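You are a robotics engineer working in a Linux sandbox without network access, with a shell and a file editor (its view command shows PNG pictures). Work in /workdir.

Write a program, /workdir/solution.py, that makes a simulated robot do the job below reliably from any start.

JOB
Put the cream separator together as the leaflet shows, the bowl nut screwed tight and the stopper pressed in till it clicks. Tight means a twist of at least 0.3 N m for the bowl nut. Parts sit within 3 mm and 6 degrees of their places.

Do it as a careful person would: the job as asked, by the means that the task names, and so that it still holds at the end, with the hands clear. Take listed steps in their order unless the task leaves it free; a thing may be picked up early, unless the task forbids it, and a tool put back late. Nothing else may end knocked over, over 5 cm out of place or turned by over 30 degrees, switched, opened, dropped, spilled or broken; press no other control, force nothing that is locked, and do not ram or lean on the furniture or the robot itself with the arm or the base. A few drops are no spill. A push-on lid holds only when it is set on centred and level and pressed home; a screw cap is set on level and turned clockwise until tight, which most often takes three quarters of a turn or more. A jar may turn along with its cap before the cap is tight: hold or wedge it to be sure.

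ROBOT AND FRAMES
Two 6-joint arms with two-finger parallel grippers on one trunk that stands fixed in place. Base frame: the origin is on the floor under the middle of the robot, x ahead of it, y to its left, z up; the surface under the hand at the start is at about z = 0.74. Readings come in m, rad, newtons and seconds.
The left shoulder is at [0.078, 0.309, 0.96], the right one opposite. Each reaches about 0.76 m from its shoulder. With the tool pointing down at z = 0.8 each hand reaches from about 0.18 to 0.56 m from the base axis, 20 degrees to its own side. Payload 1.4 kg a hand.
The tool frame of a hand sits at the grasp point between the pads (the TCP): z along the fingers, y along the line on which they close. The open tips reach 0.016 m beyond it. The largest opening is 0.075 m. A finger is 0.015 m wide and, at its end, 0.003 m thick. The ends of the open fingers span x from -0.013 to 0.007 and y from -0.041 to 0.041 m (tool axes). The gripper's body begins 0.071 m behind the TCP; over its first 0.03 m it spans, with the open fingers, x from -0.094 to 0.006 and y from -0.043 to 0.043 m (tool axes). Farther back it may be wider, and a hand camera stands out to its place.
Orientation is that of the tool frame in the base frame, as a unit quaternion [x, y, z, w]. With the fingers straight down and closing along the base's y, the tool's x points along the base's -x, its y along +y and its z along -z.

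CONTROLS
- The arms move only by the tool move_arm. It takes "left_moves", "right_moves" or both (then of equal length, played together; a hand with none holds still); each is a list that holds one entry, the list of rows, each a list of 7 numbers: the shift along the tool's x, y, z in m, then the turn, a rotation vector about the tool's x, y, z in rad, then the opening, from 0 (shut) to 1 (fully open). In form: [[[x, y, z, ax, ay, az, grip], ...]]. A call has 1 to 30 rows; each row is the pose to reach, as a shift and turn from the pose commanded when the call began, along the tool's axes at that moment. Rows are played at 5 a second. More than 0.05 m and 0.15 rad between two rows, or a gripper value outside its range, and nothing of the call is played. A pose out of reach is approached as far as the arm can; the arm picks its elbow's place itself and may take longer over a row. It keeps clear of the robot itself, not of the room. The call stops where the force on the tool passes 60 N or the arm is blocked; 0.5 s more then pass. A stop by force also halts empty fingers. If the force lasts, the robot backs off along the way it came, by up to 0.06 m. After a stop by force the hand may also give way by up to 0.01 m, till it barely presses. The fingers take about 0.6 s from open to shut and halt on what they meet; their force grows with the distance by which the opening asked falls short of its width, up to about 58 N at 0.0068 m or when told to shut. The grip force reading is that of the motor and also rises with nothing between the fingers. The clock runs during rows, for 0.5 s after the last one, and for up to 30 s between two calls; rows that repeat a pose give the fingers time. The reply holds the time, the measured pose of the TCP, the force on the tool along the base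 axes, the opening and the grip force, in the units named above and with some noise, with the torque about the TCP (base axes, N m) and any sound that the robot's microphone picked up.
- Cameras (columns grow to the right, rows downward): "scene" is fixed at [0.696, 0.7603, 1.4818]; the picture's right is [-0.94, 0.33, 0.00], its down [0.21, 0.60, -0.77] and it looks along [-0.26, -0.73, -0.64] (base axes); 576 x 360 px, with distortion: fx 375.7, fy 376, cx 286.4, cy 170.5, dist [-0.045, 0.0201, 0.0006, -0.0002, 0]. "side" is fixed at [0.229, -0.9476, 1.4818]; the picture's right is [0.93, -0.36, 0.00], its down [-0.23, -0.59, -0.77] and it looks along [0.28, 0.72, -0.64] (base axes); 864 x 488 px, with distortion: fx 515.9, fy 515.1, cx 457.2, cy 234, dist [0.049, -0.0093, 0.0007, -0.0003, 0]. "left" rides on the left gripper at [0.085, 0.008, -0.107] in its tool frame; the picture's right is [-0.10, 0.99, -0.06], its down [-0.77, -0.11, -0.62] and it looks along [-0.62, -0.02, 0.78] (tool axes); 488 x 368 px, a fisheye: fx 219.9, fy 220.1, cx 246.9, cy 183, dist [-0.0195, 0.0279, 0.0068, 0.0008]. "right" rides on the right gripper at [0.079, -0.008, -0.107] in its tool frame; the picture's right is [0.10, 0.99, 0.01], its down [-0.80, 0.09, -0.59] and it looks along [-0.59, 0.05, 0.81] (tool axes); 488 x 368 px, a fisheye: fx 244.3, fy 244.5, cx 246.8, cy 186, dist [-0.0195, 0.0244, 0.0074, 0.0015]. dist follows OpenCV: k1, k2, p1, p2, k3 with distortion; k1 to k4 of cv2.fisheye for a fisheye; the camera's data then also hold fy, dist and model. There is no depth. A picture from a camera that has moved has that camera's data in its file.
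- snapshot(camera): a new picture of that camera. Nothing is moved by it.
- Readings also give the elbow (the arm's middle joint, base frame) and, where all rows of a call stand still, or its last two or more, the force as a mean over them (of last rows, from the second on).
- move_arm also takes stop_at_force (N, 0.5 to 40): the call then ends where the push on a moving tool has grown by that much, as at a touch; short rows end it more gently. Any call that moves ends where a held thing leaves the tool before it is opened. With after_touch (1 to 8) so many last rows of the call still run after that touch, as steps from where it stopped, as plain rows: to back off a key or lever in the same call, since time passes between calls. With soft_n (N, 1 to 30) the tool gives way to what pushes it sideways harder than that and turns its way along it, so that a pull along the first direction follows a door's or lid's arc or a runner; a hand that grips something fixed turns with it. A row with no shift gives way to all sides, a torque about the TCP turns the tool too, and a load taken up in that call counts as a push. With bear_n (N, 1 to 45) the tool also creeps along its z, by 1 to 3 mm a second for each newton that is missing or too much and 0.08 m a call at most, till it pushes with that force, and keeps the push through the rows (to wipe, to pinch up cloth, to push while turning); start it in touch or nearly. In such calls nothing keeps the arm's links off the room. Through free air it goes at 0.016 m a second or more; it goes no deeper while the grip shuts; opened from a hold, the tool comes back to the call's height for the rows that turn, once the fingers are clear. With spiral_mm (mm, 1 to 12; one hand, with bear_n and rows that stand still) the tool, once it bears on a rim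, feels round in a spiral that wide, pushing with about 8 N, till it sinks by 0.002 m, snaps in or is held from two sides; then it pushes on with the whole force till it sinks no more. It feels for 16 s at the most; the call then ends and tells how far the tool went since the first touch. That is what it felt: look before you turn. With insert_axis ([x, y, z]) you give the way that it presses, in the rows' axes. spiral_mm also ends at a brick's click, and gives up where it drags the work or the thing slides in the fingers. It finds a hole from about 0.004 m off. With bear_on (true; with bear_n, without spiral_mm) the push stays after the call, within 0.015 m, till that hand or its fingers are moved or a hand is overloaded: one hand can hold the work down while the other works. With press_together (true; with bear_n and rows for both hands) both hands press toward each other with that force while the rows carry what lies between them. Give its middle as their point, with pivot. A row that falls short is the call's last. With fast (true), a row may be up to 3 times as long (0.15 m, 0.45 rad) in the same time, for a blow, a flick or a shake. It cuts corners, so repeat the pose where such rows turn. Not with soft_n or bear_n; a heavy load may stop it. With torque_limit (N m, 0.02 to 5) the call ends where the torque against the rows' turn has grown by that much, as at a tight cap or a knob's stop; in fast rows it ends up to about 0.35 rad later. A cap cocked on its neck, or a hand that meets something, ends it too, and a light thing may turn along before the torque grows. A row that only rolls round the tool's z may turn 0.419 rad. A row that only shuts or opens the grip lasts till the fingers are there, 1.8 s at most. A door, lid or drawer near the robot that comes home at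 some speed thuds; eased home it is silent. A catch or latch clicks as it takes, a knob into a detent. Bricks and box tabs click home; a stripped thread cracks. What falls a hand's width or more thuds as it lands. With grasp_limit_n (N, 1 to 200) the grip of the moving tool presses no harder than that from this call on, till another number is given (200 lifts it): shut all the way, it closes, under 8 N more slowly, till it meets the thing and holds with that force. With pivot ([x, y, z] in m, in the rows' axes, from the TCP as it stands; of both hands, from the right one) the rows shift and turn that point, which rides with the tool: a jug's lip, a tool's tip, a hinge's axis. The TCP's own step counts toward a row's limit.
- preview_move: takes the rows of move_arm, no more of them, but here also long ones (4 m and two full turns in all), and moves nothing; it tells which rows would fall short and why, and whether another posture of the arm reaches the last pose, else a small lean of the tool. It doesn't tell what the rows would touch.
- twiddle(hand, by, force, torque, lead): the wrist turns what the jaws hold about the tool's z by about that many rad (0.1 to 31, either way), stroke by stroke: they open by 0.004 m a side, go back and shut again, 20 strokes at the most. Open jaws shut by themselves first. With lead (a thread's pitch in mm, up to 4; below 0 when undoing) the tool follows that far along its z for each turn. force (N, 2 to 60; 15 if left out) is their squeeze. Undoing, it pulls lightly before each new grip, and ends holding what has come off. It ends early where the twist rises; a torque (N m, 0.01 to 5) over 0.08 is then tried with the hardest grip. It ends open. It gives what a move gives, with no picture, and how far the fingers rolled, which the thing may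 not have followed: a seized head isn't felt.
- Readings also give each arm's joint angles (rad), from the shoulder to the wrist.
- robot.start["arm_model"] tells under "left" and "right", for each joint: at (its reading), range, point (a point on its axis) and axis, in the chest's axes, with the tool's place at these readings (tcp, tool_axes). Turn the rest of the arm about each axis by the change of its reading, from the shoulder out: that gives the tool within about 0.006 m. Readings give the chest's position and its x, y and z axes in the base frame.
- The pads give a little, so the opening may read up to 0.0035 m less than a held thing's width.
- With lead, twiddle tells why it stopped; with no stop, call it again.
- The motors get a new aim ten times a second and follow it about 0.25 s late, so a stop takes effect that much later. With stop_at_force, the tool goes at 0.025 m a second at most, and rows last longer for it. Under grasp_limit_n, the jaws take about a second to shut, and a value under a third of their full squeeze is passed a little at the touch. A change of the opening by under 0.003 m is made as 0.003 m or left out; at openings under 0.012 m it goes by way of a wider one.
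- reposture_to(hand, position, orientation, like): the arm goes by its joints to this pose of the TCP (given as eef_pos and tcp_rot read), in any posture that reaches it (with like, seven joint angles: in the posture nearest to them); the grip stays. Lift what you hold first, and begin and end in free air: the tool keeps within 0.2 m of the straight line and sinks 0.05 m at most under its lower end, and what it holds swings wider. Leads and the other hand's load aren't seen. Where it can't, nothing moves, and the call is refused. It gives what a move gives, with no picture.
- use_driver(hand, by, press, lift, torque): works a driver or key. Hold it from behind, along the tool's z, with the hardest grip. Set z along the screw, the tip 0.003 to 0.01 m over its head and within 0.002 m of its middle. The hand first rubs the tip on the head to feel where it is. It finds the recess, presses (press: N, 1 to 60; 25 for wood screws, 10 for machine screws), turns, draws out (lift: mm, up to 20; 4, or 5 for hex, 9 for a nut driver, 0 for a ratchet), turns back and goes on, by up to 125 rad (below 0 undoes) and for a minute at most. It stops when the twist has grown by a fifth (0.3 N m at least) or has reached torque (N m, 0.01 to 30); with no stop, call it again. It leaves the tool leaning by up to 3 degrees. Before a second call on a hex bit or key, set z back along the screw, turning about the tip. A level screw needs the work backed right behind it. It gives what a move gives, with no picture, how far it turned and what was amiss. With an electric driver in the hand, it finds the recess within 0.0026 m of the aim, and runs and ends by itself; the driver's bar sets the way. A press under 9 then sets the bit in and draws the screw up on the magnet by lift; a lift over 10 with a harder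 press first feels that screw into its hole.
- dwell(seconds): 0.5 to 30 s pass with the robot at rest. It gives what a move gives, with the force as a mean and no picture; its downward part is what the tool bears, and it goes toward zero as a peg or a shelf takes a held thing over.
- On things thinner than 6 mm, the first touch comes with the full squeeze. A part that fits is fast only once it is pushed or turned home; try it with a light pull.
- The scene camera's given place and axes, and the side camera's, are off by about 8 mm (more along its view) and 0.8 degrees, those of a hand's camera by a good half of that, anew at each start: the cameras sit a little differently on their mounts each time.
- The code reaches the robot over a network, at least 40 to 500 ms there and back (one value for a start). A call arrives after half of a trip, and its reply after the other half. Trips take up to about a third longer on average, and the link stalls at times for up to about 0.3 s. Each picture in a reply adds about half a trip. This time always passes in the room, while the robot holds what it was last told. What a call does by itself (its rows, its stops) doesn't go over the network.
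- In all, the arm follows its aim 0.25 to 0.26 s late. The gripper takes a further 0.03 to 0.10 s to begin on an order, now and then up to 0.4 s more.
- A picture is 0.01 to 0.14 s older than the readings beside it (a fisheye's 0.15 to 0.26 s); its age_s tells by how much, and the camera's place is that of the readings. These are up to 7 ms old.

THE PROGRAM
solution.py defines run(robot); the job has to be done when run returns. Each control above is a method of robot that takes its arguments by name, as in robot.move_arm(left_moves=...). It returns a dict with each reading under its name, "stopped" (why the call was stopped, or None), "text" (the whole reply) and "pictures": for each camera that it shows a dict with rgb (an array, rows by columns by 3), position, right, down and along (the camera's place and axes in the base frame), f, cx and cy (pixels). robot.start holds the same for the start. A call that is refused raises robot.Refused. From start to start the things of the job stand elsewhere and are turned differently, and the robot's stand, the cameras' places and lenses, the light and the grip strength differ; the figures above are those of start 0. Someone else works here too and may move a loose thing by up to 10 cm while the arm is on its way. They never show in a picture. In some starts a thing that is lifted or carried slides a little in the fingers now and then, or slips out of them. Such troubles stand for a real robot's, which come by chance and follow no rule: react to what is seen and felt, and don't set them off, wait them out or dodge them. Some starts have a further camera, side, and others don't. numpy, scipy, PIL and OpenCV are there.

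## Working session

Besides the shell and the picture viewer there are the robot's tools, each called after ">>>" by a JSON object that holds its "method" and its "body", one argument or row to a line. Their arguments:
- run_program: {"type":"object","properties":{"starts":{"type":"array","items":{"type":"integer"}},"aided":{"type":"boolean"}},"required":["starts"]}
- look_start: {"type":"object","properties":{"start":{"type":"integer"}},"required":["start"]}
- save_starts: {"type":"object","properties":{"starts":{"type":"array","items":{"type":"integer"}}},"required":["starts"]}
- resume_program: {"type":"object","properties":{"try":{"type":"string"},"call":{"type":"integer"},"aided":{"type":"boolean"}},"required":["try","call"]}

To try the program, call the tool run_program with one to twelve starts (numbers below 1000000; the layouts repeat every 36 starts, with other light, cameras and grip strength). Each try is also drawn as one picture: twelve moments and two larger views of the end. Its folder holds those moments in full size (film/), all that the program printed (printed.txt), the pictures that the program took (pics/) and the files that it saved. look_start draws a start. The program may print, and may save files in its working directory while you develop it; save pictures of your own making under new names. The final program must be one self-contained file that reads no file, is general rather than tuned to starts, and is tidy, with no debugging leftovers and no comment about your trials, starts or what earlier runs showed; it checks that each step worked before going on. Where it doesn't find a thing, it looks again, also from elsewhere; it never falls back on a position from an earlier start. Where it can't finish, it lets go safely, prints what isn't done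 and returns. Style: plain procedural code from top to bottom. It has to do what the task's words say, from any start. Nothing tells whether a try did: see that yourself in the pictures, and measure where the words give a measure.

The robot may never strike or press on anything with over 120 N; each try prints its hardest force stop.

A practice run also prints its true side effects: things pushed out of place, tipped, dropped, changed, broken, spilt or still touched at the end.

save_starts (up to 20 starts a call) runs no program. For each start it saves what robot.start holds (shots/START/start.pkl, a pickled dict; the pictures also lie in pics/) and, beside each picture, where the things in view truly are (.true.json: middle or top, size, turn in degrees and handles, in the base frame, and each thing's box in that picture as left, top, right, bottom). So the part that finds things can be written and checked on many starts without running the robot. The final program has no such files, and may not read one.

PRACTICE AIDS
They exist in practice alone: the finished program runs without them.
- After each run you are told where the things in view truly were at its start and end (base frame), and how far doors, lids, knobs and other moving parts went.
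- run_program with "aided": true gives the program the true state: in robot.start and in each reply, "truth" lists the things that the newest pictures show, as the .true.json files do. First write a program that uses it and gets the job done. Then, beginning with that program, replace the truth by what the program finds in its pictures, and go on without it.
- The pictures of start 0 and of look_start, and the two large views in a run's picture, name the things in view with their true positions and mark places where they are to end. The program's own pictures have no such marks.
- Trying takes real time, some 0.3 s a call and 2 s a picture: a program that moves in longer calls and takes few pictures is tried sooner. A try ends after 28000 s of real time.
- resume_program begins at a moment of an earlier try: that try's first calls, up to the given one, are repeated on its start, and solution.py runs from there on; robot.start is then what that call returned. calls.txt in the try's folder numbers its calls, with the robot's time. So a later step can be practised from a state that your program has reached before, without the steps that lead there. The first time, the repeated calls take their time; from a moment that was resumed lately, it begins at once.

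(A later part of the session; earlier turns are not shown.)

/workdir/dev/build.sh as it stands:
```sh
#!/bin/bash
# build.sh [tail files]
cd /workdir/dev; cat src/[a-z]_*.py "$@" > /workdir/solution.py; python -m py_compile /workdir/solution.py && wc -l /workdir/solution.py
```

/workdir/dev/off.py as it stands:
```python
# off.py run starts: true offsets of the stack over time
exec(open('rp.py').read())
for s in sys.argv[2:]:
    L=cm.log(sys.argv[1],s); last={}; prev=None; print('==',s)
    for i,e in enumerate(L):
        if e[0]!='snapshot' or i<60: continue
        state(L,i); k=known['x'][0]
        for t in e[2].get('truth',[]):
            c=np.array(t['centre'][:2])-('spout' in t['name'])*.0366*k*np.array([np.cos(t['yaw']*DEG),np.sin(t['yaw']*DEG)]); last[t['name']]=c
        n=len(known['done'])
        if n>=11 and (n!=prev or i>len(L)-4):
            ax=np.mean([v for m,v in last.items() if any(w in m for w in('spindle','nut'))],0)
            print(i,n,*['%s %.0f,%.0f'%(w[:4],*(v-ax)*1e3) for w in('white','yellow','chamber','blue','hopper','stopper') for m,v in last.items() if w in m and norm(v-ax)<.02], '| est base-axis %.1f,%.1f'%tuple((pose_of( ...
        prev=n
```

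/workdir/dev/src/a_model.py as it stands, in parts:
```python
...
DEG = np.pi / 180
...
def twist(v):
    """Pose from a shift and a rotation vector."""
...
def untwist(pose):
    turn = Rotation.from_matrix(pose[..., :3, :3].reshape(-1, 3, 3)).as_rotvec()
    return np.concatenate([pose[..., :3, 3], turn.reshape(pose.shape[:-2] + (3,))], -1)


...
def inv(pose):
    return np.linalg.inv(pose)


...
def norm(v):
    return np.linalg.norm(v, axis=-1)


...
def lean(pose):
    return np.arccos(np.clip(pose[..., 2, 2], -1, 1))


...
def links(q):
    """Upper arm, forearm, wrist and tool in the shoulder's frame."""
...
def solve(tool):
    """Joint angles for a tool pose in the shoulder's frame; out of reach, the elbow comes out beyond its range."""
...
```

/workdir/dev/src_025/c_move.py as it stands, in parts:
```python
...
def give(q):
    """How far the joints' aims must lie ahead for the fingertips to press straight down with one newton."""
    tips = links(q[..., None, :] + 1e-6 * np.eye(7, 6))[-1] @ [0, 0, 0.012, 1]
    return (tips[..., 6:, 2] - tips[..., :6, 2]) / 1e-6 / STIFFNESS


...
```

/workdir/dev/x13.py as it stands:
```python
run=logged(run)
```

>>> {"method": "run_program", "body": {
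  "starts": [127,128,129,130,131,132],
  "aided": true
}}

```text
start 127: the program ran to its end; ended at 827 s after 451 calls; force stops 0; side effects: none; picture: runs/027_start127/film.png
truly, at the start (base frame, m): bowl spindle middle [0.377, -0.034, 0.764], turned -12.0 degrees; cone disc middle [0.395, 0.398, 0.765], turned -94.0 degrees; cone disc middle [0.389, 0.32, 0.765], turned -94.0 degrees; cone disc middle [0.383, 0.242, 0.765], turned -94.0 degrees; cone disc middle [0.378, 0.164, 0.765], turned -94.0 degrees; cone disc middle [0.476, 0.392, 0.765], turned -94.0 degrees; cone disc middle [0.471, 0.314, 0.765], turned -94.0 degrees; brass top disc middle [0.465, 0.236, 0.771], turned -94.0 degrees; bowl hood middle [0.622, -0.061, 0.757], turned 64.0 degrees; white milk spout middle [0.604, 0.411, 0.755], turned 109.0 degrees; yellow cream spout middle [0.42, -0.251, 0.746], turned 85.0 degrees; float chamber middle [0.613, 0.115, 0.754], turned 122.0 degrees; blue float middle [0.375, 0.063, 0.743], turned -96.0 degrees; milk hopper middle [0.628, -0.333, 0.771], turned -11.0 degrees; bowl nut middle [0.642, 0.002, 0.737], turned 163.0 degrees; black stopper middle [0.459, 0.158, 0.795], turned -94.0 degrees
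truly, at the end (base frame, m): bowl spindle middle [0.523, -0.007, 0.861], turned -5.0 degrees; cone disc middle [0.395, 0.398, 0.765], turned -94.0 degrees; cone disc middle [0.389, 0.32, 0.765], turned -94.0 degrees; cone disc middle [0.383, 0.242, 0.765], turned -94.0 degrees; cone disc middle [0.378, 0.164, 0.765], turned -94.0 degrees; cone disc middle [0.564, 0.014, 0.838], turned 150.0 degrees; cone disc middle [0.524, -0.006, 0.842], turned -85.0 degrees; brass top disc middle [0.465, 0.236, 0.771], turned -94.0 degrees; bowl hood middle [0.622, -0.061, 0.757], turned 64.0 degrees; white milk spout middle [0.598, 0.319, 0.755], turned 111.0 degrees; yellow cream spout middle [0.42, -0.251, 0.746], turned 85.0 degrees; float chamber middle [0.613, 0.115, 0.754], turned 122.0 degrees; blue float middle [0.375, 0.063, 0.743], turned -96.0 degrees; milk hopper middle [0.628, -0.333, 0.771], turned -11.0 degrees; bowl nut middle [0.642, 0.002, 0.737], turned 163.0 degrees; black stopper middle [0.459, 0.158, 0.795], turned -94.0 degrees
A step failed: the spindle has slipped out.
A step failed: the disc has slipped out.
A step failed: the disc does not go down.
A step failed: the fingers missed the disc.
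A step failed: the fingers missed the disc.
A step failed: the fingers missed the disc.
A step failed: the fingers missed the disc.
A step failed: the fingers missed the disc.
A step failed: the fingers missed the disc.
A step failed: the fingers missed the disc.
A step failed: the fingers missed the disc.
A step failed: the fingers missed the disc.
Not done: disc, disc, disc, disc, disc, top disc, hood, nut, milk spout, cream spout, float chamber, float, hopper, stopper

start 128: the program ran to its end; ended at 1411 s after 768 calls; force stops 0; side effects: none; picture: runs/027_start128/film.png
truly, at the start (base frame, m): bowl spindle middle [0.299, 0.017, 0.776], turned 62.0 degrees; cone disc middle [0.297, 0.388, 0.777], turned -90.0 degrees; cone disc middle [0.297, 0.306, 0.777], turned -90.0 degrees; cone disc middle [0.296, 0.224, 0.777], turned -90.0 degrees; cone disc middle [0.296, 0.142, 0.777], turned -90.0 degrees; cone disc middle [0.383, 0.387, 0.777], turned -90.0 degrees; cone disc middle [0.383, 0.305, 0.777], turned -90.0 degrees; brass top disc middle [0.382, 0.223, 0.783], turned -90.0 degrees; bowl hood middle [0.524, -0.155, 0.769], turned 155.0 degrees; white milk spout middle [0.287, -0.307, 0.766], turned 101.0 degrees; yellow cream spout middle [0.545, 0.334, 0.757], turned 117.0 degrees; float chamber middle [0.561, 0.11, 0.765], turned -67.0 degrees; blue float middle [0.427, -0.169, 0.754], turned 132.0 degrees; milk hopper middle [0.511, -0.353, 0.783], turned -62.0 degrees; bowl nut middle [0.62, -0.052, 0.748], turned 75.0 degrees; black stopper middle [0.382, 0.141, 0.808], turned -90.0 degrees
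truly, at the end (base frame, m): bowl spindle middle [0.457, -0.012, 0.877], turned 90.0 degrees; cone disc middle [0.457, -0.012, 0.872], turned 114.0 degrees; cone disc middle [0.457, -0.011, 0.869], turned 16.0 degrees; cone disc middle [0.458, -0.012, 0.866], turned 157.0 degrees; cone disc middle [0.457, -0.012, 0.863], turned -23.0 degrees; cone disc middle [0.458, -0.012, 0.857], turned -166.0 degrees; cone disc middle [0.457, -0.012, 0.859], turned -173.0 degrees; brass top disc middle [0.277, 0.253, 0.771], turned -149.0 degrees; bowl hood middle [0.524, -0.155, 0.769], turned 155.0 degrees; white milk spout middle [0.287, -0.307, 0.766], turned 101.0 degrees; yellow cream spout middle [0.545, 0.334, 0.757], turned 117.0 degrees; float chamber middle [0.561, 0.11, 0.765], turned -67.0 degrees; blue float middle [0.427, -0.169, 0.754], turned 132.0 degrees; milk hopper middle [0.511, -0.353, 0.783], turned -62.0 degrees; bowl nut middle [0.62, -0.052, 0.748], turned 75.0 degrees; black stopper middle [0.382, 0.141, 0.808], turned -90.0 degrees
A step failed: the disc has slipped out.
A step failed: the disc has slipped out.
A step failed: the top disc has slipped out.
Not done: top disc, hood, nut, milk spout, cream spout, float chamber, float, hopper, stopper

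start 129: the program ran to its end; ended at 1529 s after 777 calls; force stops 0; side effects: none; picture: runs/027_start129/film.png
truly, at the start (base frame, m): bowl spindle middle [0.689, -0.236, 0.766], turned 80.0 degrees; cone disc middle [0.328, 0.324, 0.766], turned -85.0 degrees; cone disc middle [0.335, 0.246, 0.766], turned -85.0 degrees; cone disc middle [0.341, 0.169, 0.766], turned -85.0 degrees; cone disc middle [0.348, 0.092, 0.766], turned -85.0 degrees; cone disc middle [0.409, 0.33, 0.766], turned -85.0 degrees; cone disc middle [0.416, 0.253, 0.766], turned -85.0 degrees; brass top disc middle [0.422, 0.176, 0.773], turned -85.0 degrees; bowl hood middle [0.342, -0.18, 0.759], turned 7.0 degrees; white milk spout middle [0.428, -0.474, 0.756], turned 106.0 degrees; yellow cream spout middle [0.57, 0.406, 0.748], turned -72.0 degrees; float chamber middle [0.597, 0.117, 0.755], turned -73.0 degrees; blue float middle [0.413, -0.045, 0.745], turned 44.0 degrees; milk hopper middle [0.649, -0.423, 0.772], turned 18.0 degrees; bowl nut middle [0.526, -0.184, 0.739], turned 152.0 degrees; black stopper middle [0.429, 0.099, 0.796], turned -85.0 degrees
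truly, at the end (base frame, m): bowl spindle middle [0.522, -0.052, 0.861], turned 90.0 degrees; cone disc middle [0.522, -0.052, 0.856], turned -50.0 degrees; cone disc middle [0.521, -0.052, 0.853], turned -35.0 degrees; cone disc middle [0.522, -0.052, 0.851], turned -174.0 degrees; cone disc middle [0.521, -0.052, 0.848], turned -104.0 degrees; cone disc middle [0.521, -0.053, 0.845], turned -85.0 degrees; cone disc middle [0.522, -0.053, 0.842], turned -41.0 degrees; brass top disc middle [0.409, 0.169, 0.773], turned -91.0 degrees; bowl hood middle [0.342, -0.18, 0.759], turned 7.0 degrees; white milk spout middle [0.428, -0.474, 0.756], turned 106.0 degrees; yellow cream spout middle [0.57, 0.406, 0.748], turned -72.0 degrees; float chamber middle [0.597, 0.117, 0.755], turned -73.0 degrees; blue float middle [0.413, -0.045, 0.745], turned 44.0 degrees; milk hopper middle [0.649, -0.423, 0.772], turned 18.0 degrees; bowl nut middle [0.526, -0.184, 0.739], turned 152.0 degrees; black stopper middle [0.429, 0.099, 0.796], turned -85.0 degrees
A step failed: the disc has slipped out.
A step failed: the disc has slipped out.
A step failed: the top disc has slipped out.
Not done: top disc, hood, nut, milk spout, cream spout, float chamber, float, hopper, stopper

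start 130: the program ran to its end; ended at 2027 s after 1198 calls; force stops 0; side effects: none; picture: runs/027_start130/film.png
truly, at the start (base frame, m): bowl spindle middle [0.342, -0.006, 0.781], turned 167.0 degrees; cone disc middle [0.376, 0.363, 0.782], turned -93.0 degrees; cone disc middle [0.371, 0.282, 0.782], turned -93.0 degrees; cone disc middle [0.367, 0.201, 0.782], turned -93.0 degrees; cone disc middle [0.362, 0.121, 0.782], turned -93.0 degrees; cone disc middle [0.46, 0.358, 0.782], turned -93.0 degrees; cone disc middle [0.456, 0.277, 0.782], turned -93.0 degrees; brass top disc middle [0.451, 0.197, 0.788], turned -93.0 degrees; bowl hood middle [0.477, -0.156, 0.774], turned -166.0 degrees; white milk spout middle [0.611, 0.337, 0.771], turned -19.0 degrees; yellow cream spout middle [0.366, -0.387, 0.762], turned 75.0 degrees; float chamber middle [0.593, 0.141, 0.77], turned -88.0 degrees; blue float middle [0.346, -0.099, 0.759], turned 123.0 degrees; milk hopper middle [0.655, -0.417, 0.788], turned -113.0 degrees; bowl nut middle [0.304, 0.241, 0.753], turned -89.0 degrees; black stopper middle [0.447, 0.116, 0.813], turned -93.0 degrees
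truly, at the end (base frame, m): bowl spindle middle [0.515, -0.042, 0.88], turned 169.0 degrees; cone disc middle [0.515, -0.042, 0.866], turned -93.0 degrees; cone disc middle [0.515, -0.042, 0.869], turned -78.0 degrees; cone disc middle [0.515, -0.042, 0.872], turned 170.0 degrees; cone disc middle [0.516, -0.042, 0.875], turned -168.0 degrees; cone disc middle [0.515, -0.042, 0.86], turned 170.0 degrees; cone disc middle [0.515, -0.042, 0.863], turned -93.0 degrees; brass top disc middle [0.516, -0.042, 0.885], turned -130.0 degrees; bowl hood middle [0.515, -0.042, 0.877], turned -162.0 degrees; white milk spout middle [0.505, -0.006, 0.87], turned 108.0 degrees; yellow cream spout middle [0.502, -0.073, 0.897], turned -116.0 degrees; float chamber middle [0.519, -0.039, 0.929], turned -93.0 degrees; blue float middle [0.52, -0.04, 0.938], turned 154.0 degrees; milk hopper middle [0.517, -0.04, 0.988], turned -116.0 degrees; bowl nut middle [0.515, -0.042, 0.91], turned -111.0 degrees; black stopper middle [0.517, -0.04, 0.997], turned -78.0 degrees
A step failed: the disc has slipped out.
A step failed: the fingers missed the nut.
A step failed: the nut has slipped out.
A step failed: the milk spout has slipped out.
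A step failed: the cream spout has slipped out.
A step failed: the hopper has slipped out.
A step failed: the right arm was stopped in row 9 (right hand): the arm was blocked.
The separator is put together.

start 131: the program ran to its end; ended at 2533 s after 1454 calls; force stops 0; side effects: none; picture: runs/027_start131/film.png
truly, at the start (base frame, m): bowl spindle middle [0.267, -0.172, 0.781], turned -53.0 degrees; cone disc middle [0.292, 0.35, 0.781], turned -92.0 degrees; cone disc middle [0.29, 0.274, 0.781], turned -92.0 degrees; cone disc middle [0.287, 0.198, 0.781], turned -92.0 degrees; cone disc middle [0.285, 0.122, 0.781], turned -92.0 degrees; cone disc middle [0.372, 0.348, 0.781], turned -92.0 degrees; cone disc middle [0.369, 0.272, 0.781], turned -92.0 degrees; brass top disc middle [0.367, 0.196, 0.788], turned -92.0 degrees; bowl hood middle [0.308, -0.068, 0.774], turned 72.0 degrees; white milk spout middle [0.521, 0.391, 0.771], turned -139.0 degrees; yellow cream spout middle [0.354, -0.448, 0.763], turned 52.0 degrees; float chamber middle [0.551, 0.1, 0.77], turned -61.0 degrees; blue float middle [0.365, -0.215, 0.76], turned -86.0 degrees; milk hopper middle [0.61, -0.335, 0.787], turned 104.0 degrees; bowl nut middle [0.267, -0.286, 0.754], turned 90.0 degrees; black stopper middle [0.365, 0.12, 0.811], turned -92.0 degrees
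truly, at the end (base frame, m): bowl spindle middle [0.441, -0.043, 0.874], turned -98.0 degrees; cone disc middle [0.441, -0.043, 0.861], turned -78.0 degrees; cone disc middle [0.441, -0.043, 0.864], turned -52.0 degrees; cone disc middle [0.441, -0.043, 0.867], turned 150.0 degrees; cone disc middle [0.441, -0.043, 0.87], turned -72.0 degrees; cone disc middle [0.441, -0.043, 0.856], turned -100.0 degrees; cone disc middle [0.441, -0.043, 0.858], turned -100.0 degrees; brass top disc middle [0.441, -0.043, 0.879], turned -104.0 degrees; bowl hood middle [0.441, -0.044, 0.872], turned 62.0 degrees; white milk spout middle [0.429, -0.011, 0.865], turned 109.0 degrees; yellow cream spout middle [0.429, -0.077, 0.89], turned -110.0 degrees; float chamber middle [0.44, -0.044, 0.921], turned -80.0 degrees; blue float middle [0.44, -0.044, 0.928], turned -51.0 degrees; milk hopper middle [0.441, -0.043, 0.975], turned 137.0 degrees; bowl nut middle [0.441, -0.043, 0.903], turned 142.0 degrees; black stopper middle [0.441, -0.043, 0.984], turned -154.0 degrees
A step failed: the spindle has slipped out.
A step failed: the disc has slipped out.
A step failed: the disc has slipped out.
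A step failed: the cream spout has slipped out.
A step failed: the stopper has slipped out.
The separator is put together.

start 132: the program ran to its end; ended at 777 s after 454 calls; force stops 0; side effects: none; picture: runs/027_start132/film.png
truly, at the start (base frame, m): bowl spindle middle [0.38, -0.144, 0.773], turned 12.0 degrees; cone disc middle [0.376, 0.221, 0.774], turned -96.0 degrees; cone disc middle [0.368, 0.141, 0.774], turned -96.0 degrees; cone disc middle [0.36, 0.061, 0.774], turned -96.0 degrees; cone disc middle [0.352, -0.019, 0.774], turned -96.0 degrees; cone disc middle [0.46, 0.213, 0.774], turned -96.0 degrees; cone disc middle [0.452, 0.133, 0.774], turned -96.0 degrees; brass top disc middle [0.444, 0.052, 0.78], turned -96.0 degrees; bowl hood middle [0.414, -0.327, 0.766], turned -17.0 degrees; white milk spout middle [0.631, 0.206, 0.763], turned -144.0 degrees; yellow cream spout middle [0.32, -0.506, 0.754], turned -93.0 degrees; float chamber middle [0.621, -0.064, 0.762], turned 94.0 degrees; blue float middle [0.303, -0.273, 0.751], turned 60.0 degrees; milk hopper middle [0.537, -0.529, 0.78], turned 59.0 degrees; bowl nut middle [0.301, 0.024, 0.745], turned -47.0 degrees; black stopper middle [0.436, -0.028, 0.805], turned -96.0 degrees
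truly, at the end (base frame, m): bowl spindle middle [0.499, -0.189, 0.872], turned -3.0 degrees; cone disc middle [0.376, 0.221, 0.774], turned -96.0 degrees; cone disc middle [0.368, 0.141, 0.774], turned -96.0 degrees; cone disc middle [0.36, 0.061, 0.774], turned -96.0 degrees; cone disc middle [0.352, -0.019, 0.774], turned -96.0 degrees; cone disc middle [0.462, 0.201, 0.775], turned -70.0 degrees; cone disc middle [0.452, 0.133, 0.774], turned -96.0 degrees; brass top disc middle [0.444, 0.052, 0.78], turned -96.0 degrees; bowl hood middle [0.414, -0.327, 0.766], turned -17.0 degrees; white milk spout middle [0.631, 0.206, 0.763], turned -144.0 degrees; yellow cream spout middle [0.32, -0.506, 0.754], turned -93.0 degrees; float chamber middle [0.621, -0.064, 0.762], turned 94.0 degrees; blue float middle [0.303, -0.273, 0.751], turned 60.0 degrees; milk hopper middle [0.537, -0.529, 0.78], turned 59.0 degrees; bowl nut middle [0.301, 0.024, 0.745], turned -47.0 degrees; black stopper middle [0.436, -0.028, 0.805], turned -96.0 degrees
A step failed: the disc has slipped out.
A step failed: the disc has slipped out.
Not done: disc, disc, disc, disc, disc, disc, top disc, hood, nut, milk spout, cream spout, float chamber, float, hopper, stopper
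```

```bash
cd /workdir/dev; for d in ../runs/027_start*; do echo "== $d home $(grep -c HOME $d/out.txt) $(tail -1 $d/out.txt | cut -c1-16)"; grep "TROUBLE\|INJECT\|INSPECTED\|COCKED\|Error\|SLID" $d/out.txt | grep -v "slipped out" | cut -c1-100 | head -14; done
```

```text
== ../runs/027_start127 home 2 452 real 1029.25
71 INJECT LOST spindle
177 INJECT LOST disc
183 INJECT LOST disc
194   INSPECTED 0.35 -6.0 2.7 0.5 lean 3.9 turn -75.6 T(551 26 832 yaw 129 tilt 179) 
286 TROUBLE the disc does not go down
343 TROUBLE the fingers missed the disc
353 TROUBLE the fingers missed the disc
368 TROUBLE the fingers missed the disc
385 TROUBLE the fingers missed the disc
395 TROUBLE the fingers missed the disc
407 TROUBLE the fingers missed the disc
419 TROUBLE the fingers missed the disc
431 TROUBLE the fingers missed the disc
449 TROUBLE the fingers missed the disc
== ../runs/027_start128 home 7 769 real 1534.71
105 INJECT LOST disc
181 INJECT LOST disc
436 INJECT LOST top disc
== ../runs/027_start129 home 7 778 real 1610.73
112 INJECT LOST disc
192 INJECT LOST disc
456 INJECT LOST top disc
== ../runs/027_start130 home 16 1199 real 3353.9
108 INJECT LOST disc
442 TROUBLE the fingers missed the nut
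453 INJECT LOST nut
699 INJECT LOST milk spout
831 INJECT LOST cream spout
1011 INJECT LOST hopper
1157 TROUBLE the right arm was stopped in row 9 (right hand): the arm was blocked; the commanded pos
== ../runs/027_start131 home 16 1455 real 5449.2
128 INJECT LOST spindle
234 INJECT LOST disc
309 INJECT LOST disc
1048 INJECT LOST cream spout
1269 INJECT LOST stopper
== ../runs/027_start132 home 1 455 real 817.945
114 INJECT LOST disc
192 INJECT LOST disc
```

```bash
cd /workdir/dev; bash build.sh tlog.py x13.py; grep -c INJECT /workdir/solution.py; cat > z1.py <<'E'
exec(open('rp.py').read())
for s in (127,128,129,130,131,132):
    L=cm.log(27,s); seen=set(); print('==',s)
    for i,e in enumerate(L):
        if e[0]!='snapshot': continue
        for t in e[2].get('truth',[]):
            k=(t['name'],round(t['tilt']/8))
            if t['tilt']>9 and k not in seen: seen.add(k); print('  ',i,t['name'],t['centre'],t['foot_top_z'],'tilt',t['tilt'])
E
python z1.py; python fin.py 27; python off.py 27 130; awk '$1>=1150' ../runs/027_start130/out.txt | grep -v "  look" | cut -c1-170
```

```text
2104 /workdir/solution.py
0
== 127
   180 cone disc [0.502, 0.381, 0.773] [0.733, 0.813] tilt 103
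   190 cone disc [0.551, 0.026, 0.841] [0.832, 0.85] tilt 179
   208 bowl spindle [0.527, -0.018, 0.923] [0.879, 0.968] tilt 15
   208 cone disc [0.554, 0.017, 0.836] [0.82, 0.852] tilt 164
   229 cone disc [0.56, 0.013, 0.837] [0.809, 0.865] tilt 148
   290 cone disc [0.563, 0.016, 0.838] [0.804, 0.872] tilt 135
== 128
   444 brass top disc [0.277, 0.253, 0.771] [0.732, 0.81] tilt 117
== 129
   464 brass top disc [0.409, 0.169, 0.773] [0.738, 0.808] tilt 37
== 130
== 131
== 132
   200 cone disc [0.462, 0.201, 0.775] [0.747, 0.803] tilt 37
27 130 cham  3.8, 3.0 ( 2.8, 0.8) blue  4.8, 2.0 ( 0.9, 0.5) hopp  1.8, 2.0 ( 0.9, 0.6) stop  1.8, 2.0 ( 0.4, 0.6) spouts 1 -3 max 5.2
27 131 cham -1.0,-0.9 (-0.9,-0.9) blue -1.0,-0.9 (-1.4,-1.2) hopp -0.0, 0.1 (-0.7,-0.8) stop -0.0, 0.1 (-0.4,-0.5) spouts 1 2 max 1.3
rms err [[0.69, 1.52], [2.79, 1.06], [0.84, 1.2], [1.02, 1.06]]
== 130
824 11 whit -0,-0 | est base-axis 1.8,2.0
938 12 whit -0,-0 yell 2,0 | est base-axis 1.8,2.0
969 13 whit -0,-0 yell 1,0 cham -1,0 | est base-axis 1.8,2.0
1002 14 whit -0,-0 yell 1,0 cham -1,0 blue 0,0 | est base-axis 1.8,2.0
1115 15 whit -0,-0 yell 1,0 cham -1,0 blue 0,0 hopp 1,0 | est base-axis 1.7,1.9
1166 16 whit 2,1 yell 3,1 cham 5,3 blue 5,2 hopp 5,2 stop 5,2 | est base-axis 1.7,1.9
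1196 16 whit 1,1 yell 3,2 cham 4,3 blue 5,2 hopp 2,2 stop 2,2 | est base-axis 1.8,1.9
1150 pick stopper right 0.5773513470427116 [ 0.8  2.2 -4.5 -0.6 -0.5 -5. ]
1153  down 0.5192165192600673 [ 0.3 -0.2  2.  -1.  -1.1  2.8]
1154  shut 0.0232 0.0236
1156   press 26 w 0.0232 -3.9 -2.6 -6.0 lean 1.1 turn 14.6  F[-0.1, 0.4, 13.1] M[0.08, -0.11, 0.0]  
1157 TROUBLE the right arm was stopped in row 9 (right hand): the arm was blocked; the commanded pose is now the measured one
1164   released 0.53 -0.4 -0.3 -1.6 lean 0.3 turn 14.7 T(520 -40 955 yaw -79 tilt 0) 
1164 HOME stopper
1167   check milk spout 1.5 -0.5 -1.3 lean 0.1 turn 0.6 T(517 -41 846 yaw 108 tilt 0) 
1170   check cream spout -2.7 1.5 0.0 lean 0.1 turn -2.0 T(518 -41 882 yaw -115 tilt 0) 
1170 axis [0. 0.] [2.6 2. ] [0.2 0.9] [2.4 0.9] [ 0.4 -0.2] [0.1 0. ] [3.3 2. ] [0.1 0.1] [0.8 0.6] [2.4 1.9] [3.7 1.5]
1170 best hold stopper 0.37713765909309765 left 50.0
1174 pick stopper left 0.5287469668557531 [-1.3 -1.4 -1.9  2.7 -4.6  2. ]
1177  down 0.32810887482716306 [ 2.9  1.3  2.1 -3.4  4.1 -3. ]
1180  shut 0.0228 0.0236
1181   centre [-3.7 -1.5] [2.0, -0.1, 0.1]
1182   centre [-2.8 -1.4] [1.6, -0.6, 1.6]
1183   centre [-2.6 -1.3] [2.9, -0.4, 1.4]
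1184   centre [-2.4 -1.2] [2.0, -1.4, 0.1]
1185   centre [-2.1 -1.1] [2.2, -1.3, 1.4]
1186   centre [-1.9 -1. ] [1.9, -0.9, 1.2]
1187   centre [-0.7 -0.3] [3.0, -1.2, -0.1]
1193   released 0.55 -0.1 0.4 -0.9 lean 0.6 turn 15.4 T(517 -40 955 yaw -78 tilt 0) 
1196   check milk spout 0.2 -0.9 -1.3 lean 0.1 turn 1.2 T(516 -41 846 yaw 108 tilt 0) 
1197   check cream spout -2.7 1.7 0.0 lean 0.1 turn -2.9 T(518 -40 882 yaw -116 tilt 0) 
1197 axis [0. 0.] [2.8 0.8] [0.2 0.9] [0.4 0.6] [ 0.4 -0.2] [0.1 0. ] [0.9 0.5] [0.1 0.1] [0.7 0.3] [2.6 1.8] [0.9 0.6]
1199 real 3353.9284253120422 cpu 178.134207321
```

```bash
cd /workdir/dev; cat > z1.py <<'E'
exec(open('rp.py').read())
np.set_printoptions(precision=2,suppress=True,linewidth=200)
R=[]
for run in (19,20,21,26,27):
  for d in sorted(glob.glob('../runs/%03d_start*'%run)):
    s=d.split('start')[1]
    try: L=cm.log(run,s)
    except Exception: continue
    def hop(i,step):
        while 0<i<len(L):
            if L[i][0]=='snapshot':
                for t in L[i][2]['truth']:
                    if 'hopper' in t['name']: return np.array(t['centre'][:2])*1e3
            i+=step
    for i,e in enumerate(L[:-1]):
        if e[0]!='move_arm': continue
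        h=[k for k in e[1] if k.endswith('_moves')][0][:-6]; a=e[3][1][h]; rows=np.array(e[1][h+'_moves'][0])
        if a['force']==14 and len(rows)>6:
            q=a['q']; t0=links(a['aim']+give(a['aim'])*14+a['lag'])[-1]; T=t0@twist(rows[:,:6]); k=norm(rows[:,:3]).argmax(); dq=solve(T[k])-q; u=untwist(inv(links(q)[-1])@T[k])
            F=dq@give(q)/(give(q)@give(q))
            R.append((norm(u[:3]),'%d %s %d %s F%.0f pitch %.0f'%(run,s,i,h[0],F,180-lean(links(q)[-1])/DEG),dq,'%.0fmm %.2frad'%(norm(u[:3])*1e3,norm(u[3:])),'BLOCK' if e[2]['stopped'] else '','snap' if 'snap' in e[2]['text'] else '',(hop(i,1)-hop(i,-1)).round() if 'snap' in e[2]['text'] else '',e[2]['clock']-[x[2]['clock'] for x in L[:i] if 'clock' in x[2]][-1]>0 and ''))
for r in sorted(R,key=lambda r:r[0]): print(*r[1:])
E
python z1.py; awk '$1>=170 && $1<=194' ../runs/027_start127/out.txt | cut -c1-150
```

```text
26 120 668 r F27 pitch 21 [ 0.    0.12  0.1   0.13 -0.   -0.  ] 86mm 0.35rad    
19 106 634 r F24 pitch 26 [ 0.    0.12  0.1   0.16 -0.   -0.  ] 92mm 0.38rad    
26 123 702 r F27 pitch 22 [ 0.    0.14  0.1   0.14 -0.02  0.01] 94mm 0.38rad  snap [-1. -2.] 
19 106 635 r F29 pitch 26 [ 0.    0.15  0.11  0.2  -0.   -0.  ] 107mm 0.46rad    
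21 113 671 r F24 pitch 30 [ 0.    0.13  0.1   0.21 -0.01 -0.  ] 111mm 0.44rad    
26 124 675 r F26 pitch 27 [ 0.    0.14  0.11  0.2   0.01 -0.  ] 112mm 0.45rad    
26 122 630 r F26 pitch 27 [-0.    0.15  0.11  0.2  -0.02  0.01] 117mm 0.46rad    
27 131 1437 r F26 pitch 28 [ 0.    0.15  0.11  0.21 -0.01  0.  ] 117mm 0.46rad    
26 120 669 r F39 pitch 20 [ 0.    0.18  0.14  0.18  0.01 -0.  ] 119mm 0.50rad  snap [-2.  0.] 
26 121 675 r F26 pitch 30 [-0.    0.15  0.11  0.23  0.01 -0.  ] 121mm 0.49rad  snap [ 0. -1.] 
19 106 636 r F34 pitch 26 [ 0.    0.17  0.13  0.24  0.   -0.  ] 123mm 0.54rad  snap [0. 0.] 
21 119 708 l F24 pitch 32 [-0.    0.14  0.1   0.23 -0.01  0.  ] 125mm 0.47rad  snap [0. 0.] 
21 113 672 r F29 pitch 30 [ 0.    0.15  0.12  0.26 -0.01 -0.  ] 132mm 0.54rad    
21 110 775 r F24 pitch 39 [ 0.    0.14  0.11  0.29 -0.   -0.  ] 141mm 0.55rad    
21 113 673 r F34 pitch 31 [ 0.    0.18  0.15  0.31 -0.01 -0.  ] 153mm 0.63rad  snap [ 0. -1.] 
26 124 676 r F38 pitch 27 [ 0.    0.21  0.16  0.29  0.01 -0.01] 156mm 0.65rad  snap [ 0. -1.] 
26 122 631 r F38 pitch 27 [-0.    0.21  0.16  0.29 -0.02  0.01] 161mm 0.66rad  snap [ 0. -2.] 
27 131 1438 r F38 pitch 28 [ 0.    0.21  0.16  0.3  -0.    0.  ] 161mm 0.67rad  snap [1. 1.] 
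26 125 695 l F26 pitch 39 [-0.    0.16  0.12  0.32  0.   -0.  ] 162mm 0.61rad  snap [-2.  0.] 
21 110 776 r F29 pitch 39 [-0.    0.16  0.14  0.36 -0.   -0.  ] 164mm 0.66rad    
26 126 648 l F26 pitch 43 [ 0.    0.16  0.13  0.37 -0.01 -0.  ] 171mm 0.65rad    
26 112 702 l F26 pitch 44 [-0.    0.17  0.13  0.37 -0.01 -0.  ] 183mm 0.68rad  snap [0. 0.] 
27 130 1155 r F26 pitch 45 [ 0.    0.17  0.13  0.39  0.01 -0.  ] 185mm 0.69rad    
21 110 777 r F34 pitch 38 [-0.    0.2   0.16  0.42 -0.   -0.  ] 187mm 0.77rad  snap [-1.  0.] 
20 108 761 r F24 pitch 49 [-0.    0.16  0.13  0.38 -0.01 -0.  ] 188mm 0.67rad  snap [-5.  0.] 
26 126 649 l F38 pitch 43 [ 0.    0.23  0.19  0.53 -0.01 -0.  ] 232mm 0.95rad BLOCK snap [ 4. -1.] 
27 130 1156 r F38 pitch 45 [ 0.    0.24  0.19  0.56  0.02 -0.01] 250mm 1.00rad BLOCK snap [4. 2.] 
172   look left []
172 pick disc left 0.478198477685524 [-0.4  0.6 -0.   0.8  1.1 -0.3]
175   look left []
175  down 0.37754862560475294 [-1.3 -0.4  0.1 -2.4  1.7 -1.6]
176  shut 0.0555 0.0564
177 INJECT LOST disc
181 WIDE 0.29 0.18616005056823082
181  hold 0.066016316630078 [ 1.9 -0.  -1.1  4.5  1.4  3.4] 0.0013 T(502 381 733 yaw -140 tilt 103)
183 INJECT LOST disc
185 TROUBLE the disc has slipped out
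186 LOST disc [534.6  -1.7 911.4] 0.0
191   look left [('disc', 0.35), ('spindle', 0.61)]
194   look right [('disc', 0.2), ('spindle', 0.54)]
194   INSPECTED 0.35 -6.0 2.7 0.5 lean 3.9 turn -75.6 T(551 26 832 yaw 129 tilt 179) 
194 choose disc 0.214 right 0 30 -75 False
```

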